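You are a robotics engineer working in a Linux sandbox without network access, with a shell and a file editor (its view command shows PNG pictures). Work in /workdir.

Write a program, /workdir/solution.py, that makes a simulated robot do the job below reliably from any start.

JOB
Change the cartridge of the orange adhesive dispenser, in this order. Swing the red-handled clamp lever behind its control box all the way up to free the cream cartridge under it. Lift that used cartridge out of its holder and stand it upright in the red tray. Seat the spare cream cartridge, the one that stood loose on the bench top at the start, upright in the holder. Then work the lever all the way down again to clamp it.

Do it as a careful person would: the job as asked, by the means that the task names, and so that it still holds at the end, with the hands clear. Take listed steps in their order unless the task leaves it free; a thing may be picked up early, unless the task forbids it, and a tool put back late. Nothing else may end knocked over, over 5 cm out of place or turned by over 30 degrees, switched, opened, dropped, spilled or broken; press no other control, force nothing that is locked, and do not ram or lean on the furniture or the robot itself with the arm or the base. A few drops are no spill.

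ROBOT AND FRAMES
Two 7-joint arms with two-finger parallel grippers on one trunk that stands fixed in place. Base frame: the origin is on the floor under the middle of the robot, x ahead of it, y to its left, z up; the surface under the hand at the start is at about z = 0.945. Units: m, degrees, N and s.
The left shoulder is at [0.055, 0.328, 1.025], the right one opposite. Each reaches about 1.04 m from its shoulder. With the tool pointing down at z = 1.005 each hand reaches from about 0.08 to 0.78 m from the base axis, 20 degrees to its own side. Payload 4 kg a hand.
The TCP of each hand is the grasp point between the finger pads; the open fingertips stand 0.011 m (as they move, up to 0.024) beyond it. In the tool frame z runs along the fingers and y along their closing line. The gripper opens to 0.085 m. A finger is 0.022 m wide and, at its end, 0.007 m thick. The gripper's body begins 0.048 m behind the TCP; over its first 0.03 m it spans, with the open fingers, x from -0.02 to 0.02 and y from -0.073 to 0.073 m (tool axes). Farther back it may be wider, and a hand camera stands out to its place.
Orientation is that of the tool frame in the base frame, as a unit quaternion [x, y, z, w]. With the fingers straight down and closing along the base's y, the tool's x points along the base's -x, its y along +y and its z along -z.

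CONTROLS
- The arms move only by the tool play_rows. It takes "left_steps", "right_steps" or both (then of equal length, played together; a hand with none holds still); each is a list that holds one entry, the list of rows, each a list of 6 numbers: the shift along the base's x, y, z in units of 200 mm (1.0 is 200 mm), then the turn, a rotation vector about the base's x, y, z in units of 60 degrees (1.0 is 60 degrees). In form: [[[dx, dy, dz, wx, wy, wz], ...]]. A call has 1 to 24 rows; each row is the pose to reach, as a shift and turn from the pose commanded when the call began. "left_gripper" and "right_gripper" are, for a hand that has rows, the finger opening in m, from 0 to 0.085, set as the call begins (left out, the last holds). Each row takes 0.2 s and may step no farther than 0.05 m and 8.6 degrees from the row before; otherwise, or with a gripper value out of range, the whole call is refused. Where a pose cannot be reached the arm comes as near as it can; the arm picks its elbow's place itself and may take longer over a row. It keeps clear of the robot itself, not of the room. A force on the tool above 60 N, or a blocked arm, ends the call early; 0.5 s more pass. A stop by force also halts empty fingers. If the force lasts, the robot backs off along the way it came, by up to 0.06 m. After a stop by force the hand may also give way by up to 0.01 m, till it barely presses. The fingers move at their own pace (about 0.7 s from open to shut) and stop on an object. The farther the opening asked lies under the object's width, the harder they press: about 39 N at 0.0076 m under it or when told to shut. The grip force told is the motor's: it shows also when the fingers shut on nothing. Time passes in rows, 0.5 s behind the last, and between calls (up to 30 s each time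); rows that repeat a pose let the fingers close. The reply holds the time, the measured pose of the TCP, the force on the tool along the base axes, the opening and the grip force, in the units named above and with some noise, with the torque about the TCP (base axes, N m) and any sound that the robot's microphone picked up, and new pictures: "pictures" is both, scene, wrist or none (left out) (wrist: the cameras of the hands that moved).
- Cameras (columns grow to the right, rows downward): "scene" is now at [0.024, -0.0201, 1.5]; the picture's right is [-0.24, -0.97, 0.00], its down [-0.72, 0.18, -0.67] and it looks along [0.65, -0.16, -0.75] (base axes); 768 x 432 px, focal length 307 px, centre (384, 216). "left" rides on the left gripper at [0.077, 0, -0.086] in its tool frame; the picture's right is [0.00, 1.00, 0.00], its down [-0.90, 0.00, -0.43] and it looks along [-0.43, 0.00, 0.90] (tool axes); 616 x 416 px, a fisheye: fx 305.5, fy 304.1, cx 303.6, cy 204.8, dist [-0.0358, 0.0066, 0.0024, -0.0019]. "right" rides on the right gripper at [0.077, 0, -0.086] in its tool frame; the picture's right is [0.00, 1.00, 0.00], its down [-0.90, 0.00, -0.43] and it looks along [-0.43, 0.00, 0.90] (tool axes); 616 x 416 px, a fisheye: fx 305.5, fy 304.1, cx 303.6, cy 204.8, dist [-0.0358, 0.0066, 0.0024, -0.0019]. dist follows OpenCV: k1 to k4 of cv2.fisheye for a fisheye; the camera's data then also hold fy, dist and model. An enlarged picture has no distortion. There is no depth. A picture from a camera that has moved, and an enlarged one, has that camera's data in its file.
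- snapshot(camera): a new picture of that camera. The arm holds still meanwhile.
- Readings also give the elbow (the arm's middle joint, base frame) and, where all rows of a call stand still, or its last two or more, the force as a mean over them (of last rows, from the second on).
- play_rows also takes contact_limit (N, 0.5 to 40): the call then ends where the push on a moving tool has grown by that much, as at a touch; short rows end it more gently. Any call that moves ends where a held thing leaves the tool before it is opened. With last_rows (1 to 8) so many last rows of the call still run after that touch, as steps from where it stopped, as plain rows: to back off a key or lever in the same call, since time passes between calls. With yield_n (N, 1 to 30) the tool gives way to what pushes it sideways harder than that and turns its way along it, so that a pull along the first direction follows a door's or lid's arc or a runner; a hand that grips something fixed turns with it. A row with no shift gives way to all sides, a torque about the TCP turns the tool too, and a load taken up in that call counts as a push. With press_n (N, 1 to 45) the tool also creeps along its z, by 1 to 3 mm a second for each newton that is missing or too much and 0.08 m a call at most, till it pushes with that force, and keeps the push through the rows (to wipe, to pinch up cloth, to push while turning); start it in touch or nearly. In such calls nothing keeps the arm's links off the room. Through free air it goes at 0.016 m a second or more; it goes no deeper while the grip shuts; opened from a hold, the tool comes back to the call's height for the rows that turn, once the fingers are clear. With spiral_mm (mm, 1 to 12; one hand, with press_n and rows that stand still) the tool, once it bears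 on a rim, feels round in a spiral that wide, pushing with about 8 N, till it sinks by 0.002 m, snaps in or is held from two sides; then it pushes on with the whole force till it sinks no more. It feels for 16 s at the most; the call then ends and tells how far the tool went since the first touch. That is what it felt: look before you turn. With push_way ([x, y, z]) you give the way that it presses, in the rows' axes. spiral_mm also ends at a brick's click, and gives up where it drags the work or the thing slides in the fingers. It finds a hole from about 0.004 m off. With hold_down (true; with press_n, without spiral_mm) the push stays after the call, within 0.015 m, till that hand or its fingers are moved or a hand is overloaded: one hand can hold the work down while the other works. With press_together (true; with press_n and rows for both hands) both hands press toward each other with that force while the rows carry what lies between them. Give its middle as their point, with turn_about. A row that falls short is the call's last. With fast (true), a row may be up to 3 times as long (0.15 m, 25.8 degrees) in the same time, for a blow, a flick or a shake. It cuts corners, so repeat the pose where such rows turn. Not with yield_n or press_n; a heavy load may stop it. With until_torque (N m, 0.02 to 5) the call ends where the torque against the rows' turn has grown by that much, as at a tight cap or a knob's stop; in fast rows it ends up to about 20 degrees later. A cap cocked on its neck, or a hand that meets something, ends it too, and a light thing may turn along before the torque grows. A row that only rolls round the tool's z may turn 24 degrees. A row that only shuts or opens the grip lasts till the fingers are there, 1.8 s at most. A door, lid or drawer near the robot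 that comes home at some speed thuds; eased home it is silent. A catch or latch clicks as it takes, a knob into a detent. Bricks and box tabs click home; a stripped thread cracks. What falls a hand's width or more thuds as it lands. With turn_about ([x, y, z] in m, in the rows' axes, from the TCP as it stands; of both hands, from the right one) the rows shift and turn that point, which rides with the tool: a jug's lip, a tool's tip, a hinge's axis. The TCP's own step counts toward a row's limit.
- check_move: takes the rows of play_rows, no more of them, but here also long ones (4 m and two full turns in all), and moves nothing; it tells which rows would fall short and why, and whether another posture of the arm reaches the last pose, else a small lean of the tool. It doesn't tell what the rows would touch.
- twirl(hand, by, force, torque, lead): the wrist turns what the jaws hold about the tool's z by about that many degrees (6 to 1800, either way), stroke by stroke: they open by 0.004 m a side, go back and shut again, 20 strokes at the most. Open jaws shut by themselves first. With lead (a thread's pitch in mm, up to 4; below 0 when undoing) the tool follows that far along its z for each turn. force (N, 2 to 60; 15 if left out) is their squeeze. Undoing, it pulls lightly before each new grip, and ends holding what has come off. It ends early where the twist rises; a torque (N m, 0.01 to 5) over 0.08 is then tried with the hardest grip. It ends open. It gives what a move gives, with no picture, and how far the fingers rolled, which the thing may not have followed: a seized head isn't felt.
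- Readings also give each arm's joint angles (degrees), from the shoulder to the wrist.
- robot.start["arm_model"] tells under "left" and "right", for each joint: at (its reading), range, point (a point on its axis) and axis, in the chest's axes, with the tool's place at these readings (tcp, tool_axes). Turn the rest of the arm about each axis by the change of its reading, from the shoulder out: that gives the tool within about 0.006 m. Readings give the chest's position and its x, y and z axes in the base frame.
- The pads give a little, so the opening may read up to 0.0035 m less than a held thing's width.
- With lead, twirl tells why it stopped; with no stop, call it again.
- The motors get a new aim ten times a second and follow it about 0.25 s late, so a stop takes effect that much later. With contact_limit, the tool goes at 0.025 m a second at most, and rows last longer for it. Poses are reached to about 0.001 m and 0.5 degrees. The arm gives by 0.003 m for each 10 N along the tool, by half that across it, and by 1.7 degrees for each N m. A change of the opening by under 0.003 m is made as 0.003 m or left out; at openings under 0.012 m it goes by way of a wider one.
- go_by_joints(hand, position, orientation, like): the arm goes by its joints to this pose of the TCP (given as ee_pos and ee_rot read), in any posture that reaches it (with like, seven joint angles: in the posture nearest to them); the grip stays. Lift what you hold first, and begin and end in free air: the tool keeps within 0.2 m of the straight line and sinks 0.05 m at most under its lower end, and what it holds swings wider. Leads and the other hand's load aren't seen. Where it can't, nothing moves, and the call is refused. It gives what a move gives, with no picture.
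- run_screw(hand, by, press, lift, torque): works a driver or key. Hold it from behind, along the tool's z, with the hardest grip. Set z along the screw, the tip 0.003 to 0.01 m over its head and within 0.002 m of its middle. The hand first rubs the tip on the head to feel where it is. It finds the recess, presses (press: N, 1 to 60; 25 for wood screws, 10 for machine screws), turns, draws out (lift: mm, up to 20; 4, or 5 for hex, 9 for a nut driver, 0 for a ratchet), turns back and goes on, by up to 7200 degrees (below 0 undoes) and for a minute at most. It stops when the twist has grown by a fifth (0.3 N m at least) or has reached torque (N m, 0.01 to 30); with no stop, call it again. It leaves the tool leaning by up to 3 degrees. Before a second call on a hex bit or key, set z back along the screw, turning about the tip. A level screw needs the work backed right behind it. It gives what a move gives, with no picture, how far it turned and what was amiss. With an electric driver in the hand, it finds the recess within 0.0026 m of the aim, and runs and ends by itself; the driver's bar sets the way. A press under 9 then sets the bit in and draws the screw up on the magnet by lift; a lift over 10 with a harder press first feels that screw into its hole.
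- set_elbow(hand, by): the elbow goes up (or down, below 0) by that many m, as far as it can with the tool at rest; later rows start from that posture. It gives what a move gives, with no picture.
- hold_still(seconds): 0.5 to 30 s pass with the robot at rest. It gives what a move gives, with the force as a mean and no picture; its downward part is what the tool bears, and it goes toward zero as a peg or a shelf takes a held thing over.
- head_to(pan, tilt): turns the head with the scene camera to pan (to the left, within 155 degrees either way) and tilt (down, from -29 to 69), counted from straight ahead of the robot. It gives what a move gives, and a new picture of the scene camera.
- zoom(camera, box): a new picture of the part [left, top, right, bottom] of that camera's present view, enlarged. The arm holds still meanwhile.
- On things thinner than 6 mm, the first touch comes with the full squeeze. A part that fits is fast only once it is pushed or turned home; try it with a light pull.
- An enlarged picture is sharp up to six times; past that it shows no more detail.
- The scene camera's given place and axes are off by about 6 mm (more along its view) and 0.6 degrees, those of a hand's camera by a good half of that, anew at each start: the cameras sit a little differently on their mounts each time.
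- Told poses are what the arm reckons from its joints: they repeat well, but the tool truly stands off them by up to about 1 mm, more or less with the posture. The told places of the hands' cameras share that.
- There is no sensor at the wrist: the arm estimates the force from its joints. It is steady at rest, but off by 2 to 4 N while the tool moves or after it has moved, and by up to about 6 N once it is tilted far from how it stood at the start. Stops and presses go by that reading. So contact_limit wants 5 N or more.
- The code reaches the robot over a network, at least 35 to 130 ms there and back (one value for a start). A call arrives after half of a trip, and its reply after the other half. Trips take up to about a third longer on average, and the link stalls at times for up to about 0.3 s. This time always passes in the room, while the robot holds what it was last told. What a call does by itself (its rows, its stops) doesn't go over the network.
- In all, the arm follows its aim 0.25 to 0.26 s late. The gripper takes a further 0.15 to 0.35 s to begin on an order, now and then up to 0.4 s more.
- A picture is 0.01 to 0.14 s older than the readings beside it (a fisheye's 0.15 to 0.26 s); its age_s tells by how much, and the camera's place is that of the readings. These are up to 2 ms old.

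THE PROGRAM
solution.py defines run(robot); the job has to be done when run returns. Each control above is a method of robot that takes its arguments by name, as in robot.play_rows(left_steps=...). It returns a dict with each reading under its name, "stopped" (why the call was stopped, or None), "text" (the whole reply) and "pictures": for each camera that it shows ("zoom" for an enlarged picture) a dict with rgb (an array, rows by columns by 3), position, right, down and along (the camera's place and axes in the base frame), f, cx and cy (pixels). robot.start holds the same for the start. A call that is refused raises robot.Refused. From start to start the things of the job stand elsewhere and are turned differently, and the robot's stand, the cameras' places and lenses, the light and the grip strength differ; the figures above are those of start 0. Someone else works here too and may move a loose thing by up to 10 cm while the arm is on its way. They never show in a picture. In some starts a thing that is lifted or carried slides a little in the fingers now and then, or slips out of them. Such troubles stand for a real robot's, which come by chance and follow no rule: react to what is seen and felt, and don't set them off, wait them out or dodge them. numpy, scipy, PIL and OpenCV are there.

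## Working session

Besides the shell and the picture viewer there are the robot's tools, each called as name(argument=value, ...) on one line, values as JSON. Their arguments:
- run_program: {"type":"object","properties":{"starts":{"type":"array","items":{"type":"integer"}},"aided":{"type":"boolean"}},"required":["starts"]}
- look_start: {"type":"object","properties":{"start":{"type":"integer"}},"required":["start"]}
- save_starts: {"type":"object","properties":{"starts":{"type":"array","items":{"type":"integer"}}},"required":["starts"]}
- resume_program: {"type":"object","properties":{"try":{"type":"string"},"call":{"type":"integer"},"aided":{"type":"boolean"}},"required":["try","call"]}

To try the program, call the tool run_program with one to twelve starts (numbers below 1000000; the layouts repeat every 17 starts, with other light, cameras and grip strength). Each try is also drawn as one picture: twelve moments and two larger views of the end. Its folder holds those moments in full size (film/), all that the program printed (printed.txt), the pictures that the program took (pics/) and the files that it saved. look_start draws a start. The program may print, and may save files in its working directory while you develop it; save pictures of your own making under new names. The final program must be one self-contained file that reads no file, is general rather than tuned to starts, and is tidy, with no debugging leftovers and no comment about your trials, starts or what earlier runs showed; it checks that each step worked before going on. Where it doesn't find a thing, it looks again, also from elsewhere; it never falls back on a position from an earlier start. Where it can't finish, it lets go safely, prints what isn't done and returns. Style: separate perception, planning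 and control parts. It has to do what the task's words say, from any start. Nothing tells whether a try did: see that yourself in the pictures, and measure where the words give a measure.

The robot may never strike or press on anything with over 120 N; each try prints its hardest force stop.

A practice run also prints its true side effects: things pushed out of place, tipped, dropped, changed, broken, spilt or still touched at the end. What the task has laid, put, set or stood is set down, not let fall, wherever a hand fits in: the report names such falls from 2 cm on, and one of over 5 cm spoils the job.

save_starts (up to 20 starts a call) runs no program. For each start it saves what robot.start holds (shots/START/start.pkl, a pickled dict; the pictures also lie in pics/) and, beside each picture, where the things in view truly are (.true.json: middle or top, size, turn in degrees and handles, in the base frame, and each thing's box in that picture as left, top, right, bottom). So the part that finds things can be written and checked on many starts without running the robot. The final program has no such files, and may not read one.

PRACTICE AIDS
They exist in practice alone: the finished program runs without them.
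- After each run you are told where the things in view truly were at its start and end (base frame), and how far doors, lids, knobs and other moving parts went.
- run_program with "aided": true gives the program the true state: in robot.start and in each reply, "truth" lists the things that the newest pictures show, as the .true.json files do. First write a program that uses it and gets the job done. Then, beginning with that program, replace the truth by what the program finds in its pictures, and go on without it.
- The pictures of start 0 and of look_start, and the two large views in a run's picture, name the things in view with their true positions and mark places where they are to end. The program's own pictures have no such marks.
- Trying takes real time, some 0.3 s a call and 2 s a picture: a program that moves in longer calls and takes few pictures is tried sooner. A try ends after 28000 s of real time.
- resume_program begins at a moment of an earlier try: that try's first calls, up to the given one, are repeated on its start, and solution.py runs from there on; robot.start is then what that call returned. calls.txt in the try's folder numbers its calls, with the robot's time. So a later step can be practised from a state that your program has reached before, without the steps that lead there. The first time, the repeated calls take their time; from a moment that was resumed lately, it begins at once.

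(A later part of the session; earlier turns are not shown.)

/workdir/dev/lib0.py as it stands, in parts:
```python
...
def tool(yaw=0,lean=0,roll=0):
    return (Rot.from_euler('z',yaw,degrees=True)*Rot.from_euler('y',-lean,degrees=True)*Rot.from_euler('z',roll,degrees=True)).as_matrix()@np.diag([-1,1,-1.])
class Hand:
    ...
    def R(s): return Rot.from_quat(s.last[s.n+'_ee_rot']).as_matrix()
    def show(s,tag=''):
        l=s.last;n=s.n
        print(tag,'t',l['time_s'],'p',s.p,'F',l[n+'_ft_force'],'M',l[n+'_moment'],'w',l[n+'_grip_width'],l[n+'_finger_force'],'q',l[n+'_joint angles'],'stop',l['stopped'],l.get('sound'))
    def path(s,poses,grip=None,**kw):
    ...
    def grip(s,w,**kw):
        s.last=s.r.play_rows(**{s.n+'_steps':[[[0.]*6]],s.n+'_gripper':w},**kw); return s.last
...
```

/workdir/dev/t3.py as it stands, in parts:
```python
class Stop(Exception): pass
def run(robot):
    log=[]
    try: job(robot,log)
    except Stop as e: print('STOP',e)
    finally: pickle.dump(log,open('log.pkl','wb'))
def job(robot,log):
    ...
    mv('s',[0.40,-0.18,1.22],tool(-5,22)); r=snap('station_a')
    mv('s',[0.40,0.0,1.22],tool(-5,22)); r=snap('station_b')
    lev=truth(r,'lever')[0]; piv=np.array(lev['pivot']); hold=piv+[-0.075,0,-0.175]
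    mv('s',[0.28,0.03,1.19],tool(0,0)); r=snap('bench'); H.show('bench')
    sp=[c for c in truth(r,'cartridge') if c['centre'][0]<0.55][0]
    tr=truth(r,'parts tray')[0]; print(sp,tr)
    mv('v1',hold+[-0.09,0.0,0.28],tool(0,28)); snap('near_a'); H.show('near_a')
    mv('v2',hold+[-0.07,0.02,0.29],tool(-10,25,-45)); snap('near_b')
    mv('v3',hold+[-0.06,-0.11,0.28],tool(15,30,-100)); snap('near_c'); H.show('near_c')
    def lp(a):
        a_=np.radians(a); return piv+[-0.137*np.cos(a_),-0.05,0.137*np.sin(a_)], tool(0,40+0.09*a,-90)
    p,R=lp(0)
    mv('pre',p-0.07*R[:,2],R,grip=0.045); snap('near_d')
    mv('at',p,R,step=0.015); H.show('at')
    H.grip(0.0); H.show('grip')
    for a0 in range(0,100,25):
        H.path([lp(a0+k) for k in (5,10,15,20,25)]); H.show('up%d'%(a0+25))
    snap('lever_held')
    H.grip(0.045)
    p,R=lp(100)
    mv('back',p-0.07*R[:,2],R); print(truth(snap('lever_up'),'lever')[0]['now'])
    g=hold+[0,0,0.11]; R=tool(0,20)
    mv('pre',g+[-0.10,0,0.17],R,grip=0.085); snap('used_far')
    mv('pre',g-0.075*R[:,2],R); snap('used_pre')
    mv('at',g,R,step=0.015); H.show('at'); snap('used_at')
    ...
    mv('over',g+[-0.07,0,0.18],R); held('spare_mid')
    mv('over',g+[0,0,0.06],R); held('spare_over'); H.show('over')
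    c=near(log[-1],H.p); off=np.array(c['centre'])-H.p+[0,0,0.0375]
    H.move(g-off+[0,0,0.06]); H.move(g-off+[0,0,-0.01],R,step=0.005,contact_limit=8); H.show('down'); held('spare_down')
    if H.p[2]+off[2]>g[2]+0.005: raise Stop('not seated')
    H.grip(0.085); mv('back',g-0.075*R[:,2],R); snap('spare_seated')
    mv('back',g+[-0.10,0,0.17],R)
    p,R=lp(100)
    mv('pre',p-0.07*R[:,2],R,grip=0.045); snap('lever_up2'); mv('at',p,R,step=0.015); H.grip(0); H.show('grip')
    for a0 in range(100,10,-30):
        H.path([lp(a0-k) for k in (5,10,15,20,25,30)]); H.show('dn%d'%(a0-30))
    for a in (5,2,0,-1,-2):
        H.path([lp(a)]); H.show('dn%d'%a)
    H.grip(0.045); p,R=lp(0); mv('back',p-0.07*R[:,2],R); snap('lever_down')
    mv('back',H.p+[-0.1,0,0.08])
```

run_program(starts=[4,5,15], aided=true)

```text
start 4: the program ran to its end; ended at 160 s after 127 calls; force stops 0; side effects: none; picture: runs/004_start4/film.png
truly, at the start (base frame, m): adhesive coupling lever middle [0.644, -0.183, 1.05], turned to 100.1 degrees (shut 0.0, open 103.0); adhesive cartridge middle [0.66, -0.17, 0.953], turned -90.0 degrees; hold tray top [0.338, 0.233, 0.864], turned -161.0 degrees; adhesive cartridge middle [0.238, -0.213, 0.932], turned -43.0 degrees; adhesive holder top [0.66, -0.17, 0.88], turned -90.0 degrees; adhesive dispenser dose button middle [0.42, -0.225, 0.915], slid to -0.0 (shut 0.0, open 0.005); curing plate heat dial middle [0.309, -0.43, 0.902], turned to -0.0 degrees (shut 0.0, open 180.0); parts tray middle [0.338, 0.233, 0.88], turned -161.0 degrees; adhesive dispenser power switch middle [0.419, -0.145, 0.908], turned to 90.0 degrees (shut 0.0, open 90.0); pleating machine crank middle [0.53, 0.565, 1.026], turned to 0.0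 degrees (shut 0.0, open 360.0); pleating roller middle [0.53, 0.58, 0.938], turned to 0.0 degrees (shut 0.0, open 360.0); adhesive turntable middle [0.56, 0.02, 0.929], turned to 0.0 degrees (shut 0.0, open 360.0); filter paper reel middle [0.74, 0.58, 1.15], turned to 0.0 degrees (shut 0.0, open 360.0)
truly, at the end (base frame, m): adhesive coupling lever middle [0.644, -0.183, 1.05], turned to 100.1 degrees (shut 0.0, open 103.0); adhesive cartridge middle [0.339, 0.232, 0.936], turned -75.0 degrees; hold tray top [0.338, 0.233, 0.864], turned -161.0 degrees; adhesive cartridge middle [0.659, -0.17, 0.952], turned -1.0 degrees; adhesive holder top [0.66, -0.17, 0.88], turned -90.0 degrees; adhesive dispenser dose button middle [0.42, -0.225, 0.915], slid to -0.0 (shut 0.0, open 0.005); adhesive dispenser power switch middle [0.419, -0.145, 0.908], turned to 90.0 degrees (shut 0.0, open 90.0); adhesive turntable middle [0.56, 0.02, 0.929], turned to 0.0 degrees (shut 0.0, open 360.0); curing plate heat dial middle [0.309, -0.43, 0.902], turned to -0.0 degrees (shut 0.0, open 180.0); pleating machine crank middle [0.53, 0.565, 1.026], turned to 0.0 degrees (shut 0.0, open 360.0); pleating machine nip knob middle [0.469, 0.73, 0.93], turned to -0.0 degrees (shut 0.0, open 90.0)
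truly, parts that move: adhesive coupling lever turns from 0 (shut) to 103 (open) degrees: 100.1 at the start, 3.2 to 100.2 on the way, 100.1 at the end; adhesive dispenser dose button slides from 0 (shut) to 5 (open) mm: -0 at the start, -0 to -0 on the way, -0 at the end; curing plate heat dial turns from 0 (shut) to 180 (open) degrees: -0 at the start, -0 to -0 on the way, -0 at the end; adhesive dispenser power switch turns from 0 (shut) to 90 (open) degrees: 90 at the start, 90 to 90 on the way, 90 at the end; pleating machine crank turns from 0 (shut) to 360 (open) degrees: 0 at the start, 0 to 0 on the way, 0 at the end; pleating roller turns from 0 (shut) to 360 (open) degrees: 0 at the start, 0 to 0 on the way, 0 at the end; adhesive turntable turns from 0 (shut) to 360 (open) degrees: 0 at the start, 0 to 0 on the way, 0 at the end; filter paper reel turns from 0 (shut) to 360 (open) degrees: 0 at the start, 0 to 0 on the way, 0 at the end
.1, 18.3, 59.4, 70.7] stop None None
spare_grip w 0.0559 (array([-0.0007, -0.0015,  0.0003]), 0, -43.0)
spare_lift w 0.0559 (array([-0.0008, -0.0008, -0.0005]), 0, -44.0)
spare_high w 0.0559 (array([ 0.0001, -0.0001, -0.0009]), 0, -43.0)
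spare_mid w 0.0559 (array([ 0.0005, -0.0001, -0.003 ]), 0, 0.0)
spare_over w 0.0559 (array([-0.0004, -0.0003, -0.0036]), 0, 0.0)
over t 124.2 p [ 0.6604 -0.1707  1.0501] F [-0.2, -0.8, -3.5] M [0.32, -0.17, 0.24] w 0.0559 32.0 q [9.0, 30.6, -15.5, 69.1, 16.8, 62.8, 153.8] stop None None
down t 130.3 p [ 0.6601 -0.1698  0.9928] F [-1.4, -0.4, -2.4] M [0.28, -0.34, 0.38] w 0.0559 32.9 q [9.2, 32.8, -15.0, 76.3, 18.7, 54.1, 150.5] stop stopped in row 14 (right hand): the force on the tool changed by as much as was asked; the commanded pose now lies on the row's line, as far along as the tool got None
spare_down w 0.0559 (array([-0.0011, -0.0002, -0.0023]), 0, -1.0)
grip t 144.6 p [ 0.7587 -0.2204  1.1888] F [-0.3, -0.1, -1.9] M [0.09, -0.43, -0.28] w 0.0221 27.8 q [12.8, 23.0, -0.2, 70.5, 15.2, 39.5, 69.7] stop None None
dn70 t 146.4 p [ 0.6901 -0.2206  1.1804] F [6.5, -3.1, -3.9] M [0.51, -0.42, 0.25] w 0.0208 29.7 q [15.6, 14.6, 0.6, 82.8, 18.3, 38.0, 64.9] stop None None
dn40 t 148.1 p [ 0.6322 -0.2205  1.1455] F [11.7, -2.4, -1.5] M [0.36, -0.35, 0.25] w 0.0192 33.0 q [16.5, 9.4, -0.2, 93.3, 19.0, 36.8, 62.2] stop None None
dn10 t 149.9 p [ 0.5987 -0.2201  1.0857] F [6.7, -4.2, 1.2] M [0.42, -0.32, 0.18] w 0.0192 32.7 q [18.8, 8.5, 0.7, 104.5, 24.9, 29.4, 54.1] stop None None
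dn5 t 150.6 p [ 0.5963 -0.2201  1.0689] F [0.6, -6.2, 1.6] M [0.52, -0.86, 0.48] w 0.0187 33.0 q [18.7, 9.2, 1.0, 106.9, 25.6, 26.4, 53.2] stop None None
dn2 t 151.4 p [ 0.5968 -0.2202  1.0609] F [-5.0, -6.8, 3.9] M [0.54, -0.58, 0.36] w 0.0192 33.2 q [18.4, 10.2, 0.7, 106.4, 24.8, 27.1, 53.9] stop None None
dn0 t 152.2 p [ 0.5968 -0.2202  1.0607] F [-7.3, -7.8, 11.9] M [0.5, -0.35, 0.44] w 0.0192 32.6 q [18.6, 10.2, 0.9, 106.4, 25.2, 27.1, 53.5] stop None None
dn-1 t 152.9 p [ 0.5968 -0.2201  1.0605] F [-13.2, -8.6, 23.1] M [0.29, -0.44, 0.11] w 0.0192 32.5 q [19.2, 10.2, 1.5, 107.0, 26.5, 26.2, 52.0] stop None None
dn-2 t 153.7 p [ 0.6005 -0.2189  1.0562] F [-10.9, -8.5, 29.0] M [0.28, -0.49, 0.46] w 0.0192 32.9 q [18.8, 11.0, 1.3, 106.7, 26.1, 25.6, 52.4] stop None None
!!back[ 0.553 -0.22   1.109] t 157.7 p [ 0.5537 -0.2197  1.0801] F [-0.6, -1.5, 1.1] M [0.31, -0.36, 0.2] w 0.0456 0.0 q [19.0, 4.6, -1.2, 107.6, 23.0, 34.0, 54.7] stop None None

start 5: the program ran to its end; ended at 148 s after 127 calls; force stops 0; side effects: none; picture: runs/004_start5/film.png
truly, at the start (base frame, m): adhesive coupling lever middle [0.694, -0.033, 1.05], turned to 100.1 degrees (shut 0.0, open 103.0); adhesive cartridge middle [0.71, -0.02, 0.953], turned -90.0 degrees; hold tray top [0.34, 0.23, 0.864], turned -125.0 degrees; adhesive cartridge middle [0.335, -0.052, 0.932], turned -92.0 degrees; curing plate heat dial middle [0.359, -0.28, 0.902], turned to -0.0 degrees (shut 0.0, open 180.0); parts tray middle [0.34, 0.23, 0.88], turned -125.0 degrees; adhesive dispenser dose button middle [0.47, -0.075, 0.915], slid to -0.0 (shut 0.0, open 0.005); adhesive turntable middle [0.61, 0.17, 0.929], turned to 0.0 degrees (shut 0.0, open 360.0); filter end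 cap middle [0.385, -0.59, 0.867], turned 90.0 degrees; pleat pack middle [0.541, -0.591, 0.915], turned 90.0 degrees; adhesive dispenser power switch middle [0.469, 0.005, 0.908], turned to 90.0 degrees (shut 0.0, open 90.0); pleating machine crank middle [0.58, 0.715, 1.026], turned to 0.0 degrees (shut 0.0, open 360.0)
truly, at the end (base frame, m): adhesive coupling lever middle [0.694, -0.033, 1.05], turned to 100.1 degrees (shut 0.0, open 103.0); adhesive cartridge middle [0.34, 0.23, 0.936], turned -75.0 degrees; hold tray top [0.34, 0.23, 0.864], turned -125.0 degrees; adhesive cartridge middle [0.71, -0.02, 0.952], turned -89.0 degrees; adhesive holder top [0.71, -0.02, 0.88], turned -90.0 degrees; adhesive dispenser dose button middle [0.47, -0.075, 0.915], slid to -0.0 (shut 0.0, open 0.005); adhesive dispenser power switch middle [0.469, 0.005, 0.908], turned to 90.0 degrees (shut 0.0, open 90.0); adhesive turntable middle [0.61, 0.17, 0.929], turned to 0.0 degrees (shut 0.0, open 360.0); curing plate heat dial middle [0.359, -0.28, 0.902], turned to -0.0 degrees (shut 0.0, open 180.0)
truly, parts that move: adhesive coupling lever turns from 0 (shut) to 103 (open) degrees: 100.1 at the start, -0 to 100.2 on the way, 100.1 at the end; curing plate heat dial turns from 0 (shut) to 180 (open) degrees: -0 at the start, -0 to -0 on the way, -0 at the end; adhesive dispenser dose button slides from 0 (shut) to 5 (open) mm: -0 at the start, -0 to -0 on the way, -0 at the end; adhesive turntable turns from 0 (shut) to 360 (open) degrees: 0 at the start, 0 to 0 on the way, 0 at the end; adhesive dispenser power switch turns from 0 (shut) to 90 (open) degrees: 90 at the start, 90 to 90 on the way, 90 at the end; pleating machine crank turns from 0 (shut) to 360 (open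) degrees: 0 at the start, 0 to 0 on the way, 0 at the end
14.5, 26.5, 49.1, 101.7] stop None None
spare_grip w 0.0561 (array([-0.0001,  0.0004, -0.0004]), 0, -92.0)
spare_lift w 0.0561 (array([-0.0001, -0.0002, -0.0008]), 0, -92.0)
spare_high w 0.0561 (array([ 0.0004,  0.0009, -0.0007]), 0, -92.0)
spare_mid w 0.0561 (array([0.0002, 0.0004, 0.0002]), 0, -90.0)
spare_over w 0.0561 (array([ 0.0012, -0.0002, -0.0087]), 2, -90.0)
over t 111.8 p [ 0.7098 -0.0198  1.0512] F [-0.2, -1.1, -0.9] M [0.2, 0.17, 0.12] w 0.0561 21.8 q [27.4, 48.2, -7.4, 35.5, 16.1, 79.1, 147.7] stop None None
down t 117.5 p [ 0.7092 -0.0199  0.9982] F [-2.0, -0.2, -3.0] M [-0.08, -0.07, 0.11] w 0.0561 21.5 q [26.7, 48.1, -7.9, 45.5, 16.8, 69.8, 145.8] stop stopped in row 14 (right hand): the force on the tool changed by as much as was asked; the commanded pose now lies on the row's line, as far along as the tool got None
spare_down w 0.0561 (array([-0.0002,  0.0009, -0.0077]), 1, -90.0)
grip t 132.2 p [ 0.8088 -0.0705  1.1901] F [-0.5, 0.7, 0.3] M [-0.16, 0.09, 0.05] w 0.0195 22.2 q [30.6, 39.0, 10.5, 43.6, 15.2, 53.3, 61.0] stop None None
dn70 t 134.0 p [ 0.7381 -0.0704  1.1834] F [0.7, -1.5, 1.0] M [-0.09, 0.06, -0.05] w 0.0191 21.5 q [37.0, 29.7, 14.1, 59.7, 16.5, 50.0, 56.8] stop None None
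dn40 t 135.8 p [ 0.6797 -0.07    1.1422] F [0.2, -2.3, -1.7] M [-0.12, 0.0, -0.14] w 0.0191 21.6 q [41.7, 24.2, 14.9, 73.8, 19.8, 45.9, 50.8] stop None None
dn10 t 137.7 p [ 0.6504 -0.0697  1.0794] F [1.0, -0.4, -1.7] M [-0.06, 0.26, -0.17] w 0.0191 21.6 q [44.5, 23.7, 16.0, 85.0, 22.8, 38.5, 44.5] stop None None
dn5 t 138.6 p [ 0.6485 -0.0696  1.0675] F [-1.0, -1.4, -2.9] M [-0.14, 0.01, 0.05] w 0.0189 21.4 q [43.7, 24.1, 15.3, 85.8, 22.0, 37.7, 44.9] stop None None
dn2 t 139.4 p [ 0.6483 -0.0697  1.0605] F [-0.7, -1.0, 0.8] M [-0.21, 0.01, -0.27] w 0.0189 21.9 q [45.1, 24.6, 16.6, 87.0, 23.7, 36.4, 42.6] stop None None
dn0 t 140.2 p [ 0.6483 -0.0696  1.055 ] F [0.7, 2.0, 0.1] M [-0.02, -0.15, -0.03] w 0.0191 21.8 q [43.9, 24.6, 15.6, 87.6, 22.7, 35.5, 43.9] stop None None
dn-1 t 141.1 p [ 0.6482 -0.0696  1.0543] F [1.9, 1.1, 3.8] M [0.17, 0.22, 0.05] w 0.0191 22.2 q [44.3, 24.9, 15.9, 87.4, 23.0, 35.8, 43.3] stop None None
dn-2 t 142.0 p [ 0.6482 -0.0696  1.0542] F [0.7, 1.6, 8.3] M [-0.03, 0.15, -0.19] w 0.0191 22.0 q [43.9, 24.9, 15.6, 87.2, 22.7, 35.9, 43.7] stop None None
!!back[ 0.603 -0.07   1.109] t 145.0 p [ 0.6017 -0.0716  1.1018] F [0.6, 0.6, 0.5] M [-0.22, 0.25, 0.08] w 0.0447 0.0 q [48.3, 18.1, 15.6, 87.9, 24.9, 44.2, 41.7] stop None None

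start 15: the program ran to its end; ended at 154 s after 127 calls; force stops 0; side effects: none; picture: runs/004_start15/film.png
truly, at the start (base frame, m): adhesive coupling lever middle [0.694, -0.033, 1.05], turned to 100.1 degrees (shut 0.0, open 103.0); adhesive cartridge middle [0.71, -0.02, 0.953], turned -90.0 degrees; hold tray top [0.372, 0.111, 0.864], turned -76.0 degrees; adhesive cartridge middle [0.433, -0.115, 0.932], turned 103.0 degrees; adhesive holder top [0.71, -0.02, 0.88], turned -90.0 degrees; curing plate heat dial middle [0.359, -0.28, 0.902], turned to -0.0 degrees (shut 0.0, open 180.0); parts tray middle [0.372, 0.111, 0.88], turned -76.0 degrees; adhesive dispenser dose button middle [0.47, -0.075, 0.915], slid to -0.0 (shut 0.0, open 0.005); adhesive turntable middle [0.61, 0.17, 0.929], turned to 0.0 degrees (shut 0.0, open 360.0); filter end cap middle [0.395, -0.59, 0.867], turned 90.0 degrees; pleat pack middle [0.541, -0.591, 0.915], turned 90.0 degrees; adhesive dispenser power switch middle [0.469, 0.005, 0.908], turned to 90.0 degrees (shut 0.0, open 90.0); pleating machine crank middle [0.58, 0.715, 1.026], turned to 0.0 degrees (shut 0.0, open 360.0)
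truly, at the end (base frame, m): adhesive coupling lever middle [0.694, -0.033, 1.05], turned to 100.1 degrees (shut 0.0, open 103.0); adhesive cartridge middle [0.376, 0.113, 0.936], turned -75.0 degrees; hold tray top [0.372, 0.111, 0.864], turned -76.0 degrees; adhesive cartridge middle [0.711, -0.021, 0.952], turned 90.0 degrees; adhesive holder top [0.71, -0.02, 0.88], turned -90.0 degrees; adhesive dispenser dose button middle [0.47, -0.075, 0.915], slid to -0.0 (shut 0.0, open 0.005); adhesive dispenser power switch middle [0.469, 0.005, 0.908], turned to 90.0 degrees (shut 0.0, open 90.0); adhesive turntable middle [0.61, 0.17, 0.929], turned to 0.0 degrees (shut 0.0, open 360.0); curing plate heat dial middle [0.359, -0.28, 0.902], turned to -0.0 degrees (shut 0.0, open 180.0); parts tray middle [0.372, 0.111, 0.88], turned -76.0 degrees
truly, parts that move: adhesive coupling lever turns from 0 (shut) to 103 (open) degrees: 100.1 at the start, -0 to 100.2 on the way, 100.1 at the end; curing plate heat dial turns from 0 (shut) to 180 (open) degrees: -0 at the start, -0 to -0 on the way, -0 at the end; adhesive dispenser dose button slides from 0 (shut) to 5 (open) mm: -0 at the start, -0 to -0 on the way, -0 at the end; adhesive turntable turns from 0 (shut) to 360 (open) degrees: 0 at the start, 0 to 0 on the way, 0 at the end; adhesive dispenser power switch turns from 0 (shut) to 90 (open) degrees: 90 at the start, 90 to 90 on the way, 90 at the end; pleating machine crank turns from 0 (shut) to 360 (open) degrees: 0 at the start, 0 to 0 on the way, 0 at the end
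0, 114.8, 12.1, 37.1, 149.9] stop None None
spare_grip w 0.0561 (array([-0.0005,  0.0001,  0.0006]), 0, 103.0)
spare_lift w 0.0561 (array([-0.0003,  0.0001,  0.0005]), 1, 103.0)
spare_high w 0.0561 (array([-0.0003,  0.001 , -0.0004]), 1, 103.0)
spare_mid w 0.0561 (array([-0.0003,  0.0008, -0.0009]), 1, 90.0)
spare_over w 0.0561 (array([-0.0009,  0.0012, -0.0004]), 0, 90.0)
over t 119.0 p [ 0.7089 -0.0202  1.0499] F [-0.2, -2.6, -4.7] M [0.22, -0.1, 0.2] w 0.0561 30.1 q [29.4, 47.9, -0.3, 35.9, 9.9, 78.7, 149.9] stop None None
down t 124.5 p [ 0.7119 -0.021   0.9901] F [-1.5, 1.0, -1.9] M [-0.25, -0.33, 0.05] w 0.0561 29.8 q [29.0, 48.1, -0.7, 46.4, 10.8, 68.1, 148.0] stop stopped in row 14 (right hand): the force on the tool changed by as much as was asked; the commanded pose now lies on the row's line, as far along as the tool got None
spare_down w 0.0561 (array([-0.0009,  0.001 ,  0.0004]), 0, 90.0)
grip t 139.0 p [ 0.8098 -0.0702  1.1898] F [0.6, 1.9, 2.1] M [-0.5, -0.11, -0.15] w 0.0196 29.8 q [33.6, 39.5, 18.9, 43.2, 7.3, 53.2, 63.9] stop None None
dn70 t 140.8 p [ 0.7381 -0.0703  1.1821] F [1.2, -1.5, -1.1] M [-0.26, -0.32, 0.14] w 0.0191 29.6 q [40.4, 30.0, 20.5, 60.1, 11.7, 49.4, 59.3] stop None None
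dn40 t 142.5 p [ 0.6796 -0.07    1.1429] F [0.3, -2.6, -1.2] M [-0.32, -0.35, 0.06] w 0.0191 29.7 q [47.2, 24.4, 23.6, 74.6, 14.3, 44.4, 54.3] stop None None
dn10 t 144.2 p [ 0.6501 -0.0695  1.0792] F [1.8, -1.3, -3.1] M [-0.22, -0.34, 0.1] w 0.0191 29.4 q [49.3, 24.2, 23.7, 85.0, 16.1, 37.7, 49.8] stop None None
dn5 t 145.0 p [ 0.6488 -0.0695  1.068 ] F [1.1, 0.3, -1.2] M [0.09, 0.03, 0.09] w 0.0187 29.2 q [49.9, 24.6, 24.1, 86.6, 16.9, 36.0, 48.5] stop None None
dn2 t 145.9 p [ 0.6481 -0.0695  1.0607] F [0.0, 2.3, 2.1] M [-0.14, -0.48, 0.04] w 0.0187 29.5 q [49.6, 24.9, 23.9, 87.4, 16.7, 35.0, 48.5] stop None None
dn0 t 146.6 p [ 0.6484 -0.0697  1.0556] F [1.5, 0.7, 1.7] M [0.08, -0.32, 0.36] w 0.0191 29.8 q [49.6, 25.6, 23.9, 87.0, 16.6, 35.6, 48.2] stop None None
dn-1 t 147.4 p [ 0.6484 -0.0697  1.0555] F [2.7, 1.7, 6.1] M [0.01, -0.16, 0.42] w 0.0191 29.6 q [49.6, 25.6, 23.8, 87.0, 16.7, 35.6, 48.2] stop None None
dn-2 t 148.1 p [ 0.6485 -0.0697  1.0554] F [1.3, 0.7, 12.6] M [-0.05, -0.16, 0.21] w 0.0191 30.0 q [49.0, 25.1, 23.4, 87.9, 16.4, 34.1, 48.7] stop None None
!!back[ 0.603 -0.07   1.109] t 151.2 p [ 0.6011 -0.0716  1.0987] F [0.1, 0.4, -1.8] M [-0.14, -0.26, -0.03] w 0.0449 0.0 q [53.5, 18.4, 23.6, 88.5, 19.0, 42.6, 46.3] stop None None
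```

```bash
cd /workdir/runs; for s in 4 5 15; do echo == $s; grep -E '^(at|grip|up|!!|posture|park|near|high|tray|down|used|[0-9-])' 004_start$s/printed.txt | head -24 | sed 's/stop None None//; s/M \[[^]]*\]//' | cut -c1-170; done; ls 004_start4
```

```text
== 4
park t 4.3 p [0.2015 0.58   1.2502] F [0.6, 0.6, -0.2]  w 0.0852 0.1 q [-108.5, -7.7, -32.1, 75.2, -11.5, 104.1, -137.3] 
posture t 21.1 p [ 0.3602 -0.2197  1.2102] F [0.3, -0.8, 0.2]  w 0.0852 0.0 q [30.4, -4.2, 4.2, 81.2, 6.3, 95.1, 144.6] 
near_a t 32.1 p [ 0.5702 -0.1693  1.1603] F [-0.3, -2.2, -0.6]  w 0.0852 0.0 q [20.3, 11.6, -4.1, 79.2, 13.1, 63.8, 153.1] 
near_c t 39.5 p [ 0.6004 -0.2793  1.1595] F [0.1, -2.0, 0.7]  w 0.0852 0.1 q [7.5, 10.4, 7.9, 81.8, -10.5, 59.1, 98.2] 
at t 46.2 p [ 0.5973 -0.2191  1.0557] F [0.5, -2.2, -0.1]  w 0.0451 0.0 q [26.5, 10.5, 10.2, 107.2, 21.5, 25.5, 56.4] 
grip t 47.6 p [ 0.5995 -0.2193  1.0575] F [4.7, -1.8, 2.1]  w 0.0192 32.9 q [26.4, 10.5, 10.2, 107.0, 21.6, 25.4, 56.4] 
up25 t 49.1 p [ 0.6067 -0.2195  1.1112] F [-4.2, -0.4, -3.3]  w 0.0196 32.8 q [25.0, 8.1, 8.5, 100.2, 18.5, 33.0, 61.0] 
up50 t 50.7 p [ 0.6473 -0.2197  1.162 ] F [-4.4, -1.1, -1.6]  w 0.0192 33.1 q [22.7, 10.5, 7.7, 89.7, 15.6, 37.8, 65.6] 
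up75 t 52.4 p [ 0.7008 -0.2196  1.1867] F [-3.3, -0.9, -0.8]  w 0.0199 32.1 q [20.0, 15.8, 7.1, 80.2, 13.3, 38.7, 69.1] 
up100 t 53.9 p [ 0.7581 -0.2197  1.1894] F [-0.8, 1.1, -0.4]  w 0.0223 28.9 q [16.9, 22.7, 6.1, 71.2, 11.2, 38.3, 72.1] 
3.3
at t 67.5 p [ 0.6594 -0.1701  0.9908] F [0.1, -0.7, 0.8]  w 0.0852 0.1 q [11.0, 32.4, -11.6, 76.8, 15.9, 53.2, 152.5] 
used_grip w 0.0564 (array([ 0.0002, -0.0003, -0.001 ]), 0, -90.0)
used_lift w 0.0564 (array([ 0.0008, -0.001 , -0.0019]), 1, -90.0)
used_high w 0.0564 (array([ 0.0022, -0.0001, -0.0015]), 0, -90.0)
high t 75.7 p [ 0.5898 -0.1699  1.17  ] F [2.9, -1.0, -4.7]  w 0.0564 32.7 q [11.5, 20.5, -14.9, 62.7, 13.7, 79.3, 154.7] 
used_mid w 0.0564 (array([ 0.0012, -0.0003, -0.    ]), 0, -90.0)
used_tray_far w 0.0564 (array([ 0.0023, -0.0007, -0.0023]), 1, -75.0)
used_tray w 0.0564 (array([ 0.0013, -0.001 , -0.0011]), 1, -75.0)
tray t 87.1 p [0.3377 0.233  1.0336] F [0.8, -1.5, -4.8]  w 0.0564 32.4 q [55.5, 41.2, -36.5, 59.2, 42.5, 80.0, 106.3] 
down t 92.3 p [0.3383 0.2334 0.9754] F [-1.1, -2.5, -2.5]  w 0.0564 32.4 q [54.4, 43.0, -35.5, 67.0, 43.9, 71.5, 101.8] stop stopped in row 14 (right hand): the force on 
used_down w 0.0564 (array([ 0.0007, -0.0014, -0.0009]), 0, -75.0)
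at t 109.1 p [ 0.2381 -0.2128  0.9698] F [-0.3, 0.2, 0.2]  w 0.0852 0.1 q [17.5, -6.2, -39.1, 130.1, 18.3, 59.4, 70.7] 
down t 130.3 p [ 0.6601 -0.1698  0.9928] F [-1.4, -0.4, -2.4]  w 0.0559 32.9 q [9.2, 32.8, -15.0, 76.3, 18.7, 54.1, 150.5] stop stopped in row 14 (right hand): the force 
== 5
park t 4.4 p [0.2005 0.579  1.2496] F [3.1, 0.3, -0.1]  w 0.0853 0.1 q [-105.9, -7.5, -30.0, 75.3, -11.3, 104.2, -137.3] 
posture t 9.7 p [ 0.3599 -0.2197  1.2095] F [1.3, 1.0, -0.4]  w 0.0853 0.0 q [32.3, -4.6, 5.9, 81.7, 6.5, 94.7, 144.4] 
near_a t 21.0 p [ 0.6209 -0.0206  1.1603] F [0.3, 0.7, 0.8]  w 0.0853 0.0 q [33.1, 29.8, -7.1, 52.5, 21.1, 76.1, 140.4] 
near_c t 27.4 p [ 0.6504 -0.1302  1.1593] F [0.4, 0.2, 0.6]  w 0.0853 0.0 q [22.3, 21.5, 4.3, 66.5, 0.3, 62.1, 76.2] 
at t 33.0 p [ 0.648  -0.0703  1.0545] F [-0.2, -0.4, -0.1]  w 0.0451 0.0 q [48.2, 25.3, 21.9, 87.5, 18.5, 35.2, 46.9] 
grip t 34.5 p [ 0.6479 -0.07    1.0544] F [1.1, 1.0, 1.4]  w 0.0191 21.8 q [48.0, 25.1, 21.6, 87.6, 18.2, 35.0, 47.1] 
up25 t 36.1 p [ 0.659  -0.0702  1.1132] F [-7.5, -0.8, -1.3]  w 0.0191 22.2 q [46.4, 23.3, 20.2, 80.1, 17.5, 42.3, 50.5] 
up50 t 37.8 p [ 0.6978 -0.0701  1.1599] F [-4.4, -0.7, -0.3]  w 0.0191 21.3 q [43.3, 25.7, 19.4, 69.8, 16.5, 46.6, 54.0] 
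up75 t 39.6 p [ 0.7502 -0.0701  1.1863] F [-1.9, -1.2, -3.9]  w 0.0191 21.5 q [36.9, 31.5, 16.6, 56.2, 12.4, 51.2, 60.0] 
up100 t 41.2 p [ 0.8089 -0.07    1.1899] F [-2.5, -1.4, -1.4]  w 0.0195 22.2 q [32.8, 39.4, 16.9, 43.2, 8.9, 53.5, 63.6] 
-0.0
at t 55.7 p [ 0.7103 -0.0198  0.9895] F [-0.8, 0.4, -0.2]  w 0.0853 0.0 q [28.3, 48.4, -3.7, 46.2, 13.9, 68.6, 146.7] 
used_grip w 0.0561 (array([-0.0003, -0.0003,  0.0004]), 0, -90.0)
used_lift w 0.0561 (array([-0.0002,  0.0001,  0.0002]), 1, -90.0)
used_high w 0.0561 (array([-0.0002,  0.0007, -0.0002]), 1, -90.0)
high t 64.7 p [ 0.6402 -0.0197  1.1697] F [-0.4, 1.7, -4.1]  w 0.0561 22.0 q [31.9, 41.6, -4.6, 25.9, 14.2, 96.1, 148.3] 
used_mid w 0.0561 (array([ 0.    ,  0.0007, -0.0007]), 1, -90.0)
used_tray_far w 0.0561 (array([-0.0001, -0.0008,  0.    ]), 0, -75.0)
used_tray w 0.0561 (array([-0.0008,  0.    , -0.0003]), 0, -75.0)
tray t 74.2 p [0.3398 0.229  1.0338] F [-0.6, 1.0, -2.7]  w 0.0561 21.7 q [64.9, 37.0, -13.4, 60.7, 26.3, 74.0, 114.6] 
down t 80.0 p [0.3406 0.2301 0.9742] F [-1.0, 0.8, -2.0]  w 0.0561 21.7 q [64.6, 39.1, -13.2, 68.1, 28.1, 65.4, 111.3] stop stopped in row 15 (right hand): the force on t
used_down w 0.0561 (array([-0.0006, -0.0001,  0.0003]), 0, -75.0)
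at t 96.8 p [ 0.3349 -0.0517  0.9701] F [-0.4, 1.3, 0.9]  w 0.0853 0.1 q [47.6, 10.3, -12.9, 114.5, 26.5, 49.1, 101.7] 
down t 117.5 p [ 0.7092 -0.0199  0.9982] F [-2.0, -0.2, -3.0]  w 0.0561 21.5 q [26.7, 48.1, -7.9, 45.5, 16.8, 69.8, 145.8] stop stopped in row 14 (right hand): the force 
== 15
park t 3.5 p [0.2006 0.5799 1.2497] F [0.4, -0.9, -1.9]  w 0.0851 0.0 q [-107.9, -7.5, -31.6, 75.2, -11.5, 104.1, -137.1] 
posture t 20.4 p [ 0.3599 -0.2199  1.2096] F [0.0, -1.1, 0.3]  w 0.0851 0.0 q [28.3, -4.3, 2.3, 81.4, 6.2, 94.9, 145.1] 
near_a t 32.4 p [ 0.6205 -0.0203  1.1601] F [-0.9, -1.3, -0.6]  w 0.0851 0.0 q [33.3, 30.1, -7.2, 51.9, 21.5, 76.8, 140.4] 
near_c t 38.3 p [ 0.6502 -0.13    1.1584] F [-1.3, 0.5, 0.4]  w 0.0851 0.0 q [22.1, 21.3, 3.9, 66.9, 0.4, 61.6, 76.1] 
at t 44.0 p [ 0.6468 -0.0688  1.0552] F [-0.8, 0.1, 0.9]  w 0.0451 0.1 q [48.5, 25.2, 21.9, 87.4, 18.2, 35.4, 47.1] 
grip t 45.8 p [ 0.6478 -0.0687  1.0563] F [2.7, 1.6, 1.8]  w 0.0191 29.7 q [48.4, 25.2, 22.0, 87.3, 18.3, 35.3, 47.1] 
up25 t 47.4 p [ 0.657  -0.0688  1.1109] F [-4.3, 1.3, -1.4]  w 0.0196 30.1 q [46.6, 23.3, 20.2, 80.2, 17.1, 42.4, 50.6] 
up50 t 48.9 p [ 0.6979 -0.069   1.1599] F [-2.4, 2.3, -2.7]  w 0.0191 29.8 q [43.2, 25.9, 19.3, 69.2, 16.0, 47.3, 54.6] 
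up75 t 50.5 p [ 0.7494 -0.0693  1.1872] F [-2.9, 2.1, -0.9]  w 0.0191 29.9 q [37.3, 31.2, 16.9, 56.9, 12.5, 50.5, 59.8] 
up100 t 52.0 p [ 0.8084 -0.0695  1.1899] F [-1.1, 4.6, -0.8]  w 0.0191 29.9 q [32.6, 39.1, 15.6, 44.0, 10.8, 52.7, 62.5] 
-0.0
at t 65.3 p [ 0.7098 -0.0197  0.99  ] F [-1.1, 0.3, -0.4]  w 0.0847 0.1 q [28.3, 48.4, -3.6, 45.9, 13.6, 69.0, 146.9] 
used_grip w 0.0561 (array([0.0006, 0.0006, 0.0003]), 0, -90.0)
used_lift w 0.0561 (array([ 0.0011,  0.0006, -0.0031]), 1, -90.0)
used_high w 0.0561 (array([ 0.0007,  0.0002, -0.0033]), 1, -90.0)
high t 73.8 p [ 0.6403 -0.0202  1.1698] F [-1.4, -2.0, -4.3]  w 0.0561 29.8 q [32.0, 41.0, -4.3, 27.1, 14.4, 95.1, 148.4] 
used_mid w 0.0561 (array([ 0.0011,  0.0005, -0.0039]), 1, -90.0)
used_tray_far w 0.0561 (array([-0.0001,  0.    , -0.0033]), 1, -75.0)
used_tray w 0.0561 (array([ 0.0002,  0.0001, -0.0107]), 2, -75.0)
tray t 83.6 p [0.3718 0.1109 1.0332] F [0.6, 0.6, -4.7]  w 0.0561 30.3 q [54.7, 23.6, -12.3, 82.8, 22.6, 63.1, 121.3] 
down t 88.6 p [0.3723 0.1112 0.9866] F [0.0, -1.2, -2.6]  w 0.0561 29.8 q [55.0, 25.6, -11.9, 89.1, 25.2, 55.0, 117.4] stop stopped in row 13 (right hand): the force on t
used_down w 0.0561 (array([ 0.0007,  0.0008, -0.0111]), 3, -75.0)
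at t 105.2 p [ 0.4334 -0.1149  0.9692] F [-0.5, 1.2, 0.5]  w 0.0851 0.1 q [32.9, 9.9, -2.0, 114.8, 12.1, 37.1, 149.9] 
down t 124.5 p [ 0.7119 -0.021   0.9901] F [-1.5, 1.0, -1.9]  w 0.0561 29.8 q [29.0, 48.1, -0.7, 46.4, 10.8, 68.1, 148.0] stop stopped in row 14 (right hand): the force o
calls.txt
film
film.png
log.pkl
pics
printed.txt
solution.py
```

```bash
cd /workdir/dev; python3 - <<'EOF'
s=open('t3.py').read()
s=s.replace("""        a_=np.radians(a); return piv+[-0.137*np.cos(a_),-0.05,0.137*np.sin(a_)], tool(0,40+0.09*a,-90)
""","""        a_=np.radians(a); R=tool(0,42+0.04*a,-90); return piv+[-0.137*np.cos(a_),-0.05,0.137*np.sin(a_)]-0.006*R[:,2], R
""")
s=s.replace("H.grip(0.0); H.show('grip')\n    for a0 in range(0,100,25):\n        H.path([lp(a0+k) for k in (5,10,15,20,25)]); H.show('up%d'%(a0+25))",
"H.grip(0.023); H.show('grip')\n    for a0 in range(0,90,15):\n        H.path([lp(a0+k) for k in (5,10,15)]); H.show('up%d'%(a0+15))\n    H.path([lp(a) for a in range(92,109,2)],contact_limit=10); H.show('upend')")
s=s.replace("H.grip(0); H.show('grip')\n    for a0 in range(100,10,-30):\n        H.path([lp(a0-k) for k in (5,10,15,20,25,30)]); H.show('dn%d'%(a0-30))\n    for a in (5,2,0,-1,-2):\n        H.path([lp(a)]); H.show('dn%d'%a)",
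"H.grip(0.023); H.show('grip')\n    for a0 in range(100,10,-15):\n        H.path([lp(a0-k) for k in (5,10,15)]); H.show('dn%d'%(a0-15))\n    H.path([lp(a) for a in range(8,-9,-2)],contact_limit=12); H.show('dnend')")
s=s.replace("0.11","0.104").replace("hold+[-0.06,-0.104,0.28]","hold+[-0.06,-0.11,0.28]").replace("0.0375","0.0315").replace("-0.038","-0.0315")
s=s.replace("    finally: pickle.dump(log,open('log.pkl','wb'))","    finally: pickle.dump(log,open('log.pkl','wb')); open('out.txt','w').write(OUT.getvalue())")
s=s.replace("except Stop as e: print('STOP',e)","except Stop as e: print('STOP',e); builtins.print('STOP',e)")
s="import io,builtins\nOUT=io.StringIO()\ndef print(*a,**k): builtins.print(*a,**k,file=OUT)\n"+s
open('t4.py','w').write(s)
EOF
grep -c 0.023 t4.py; cat lib0.py t4.py > ../solution.py
```

```text
2
```

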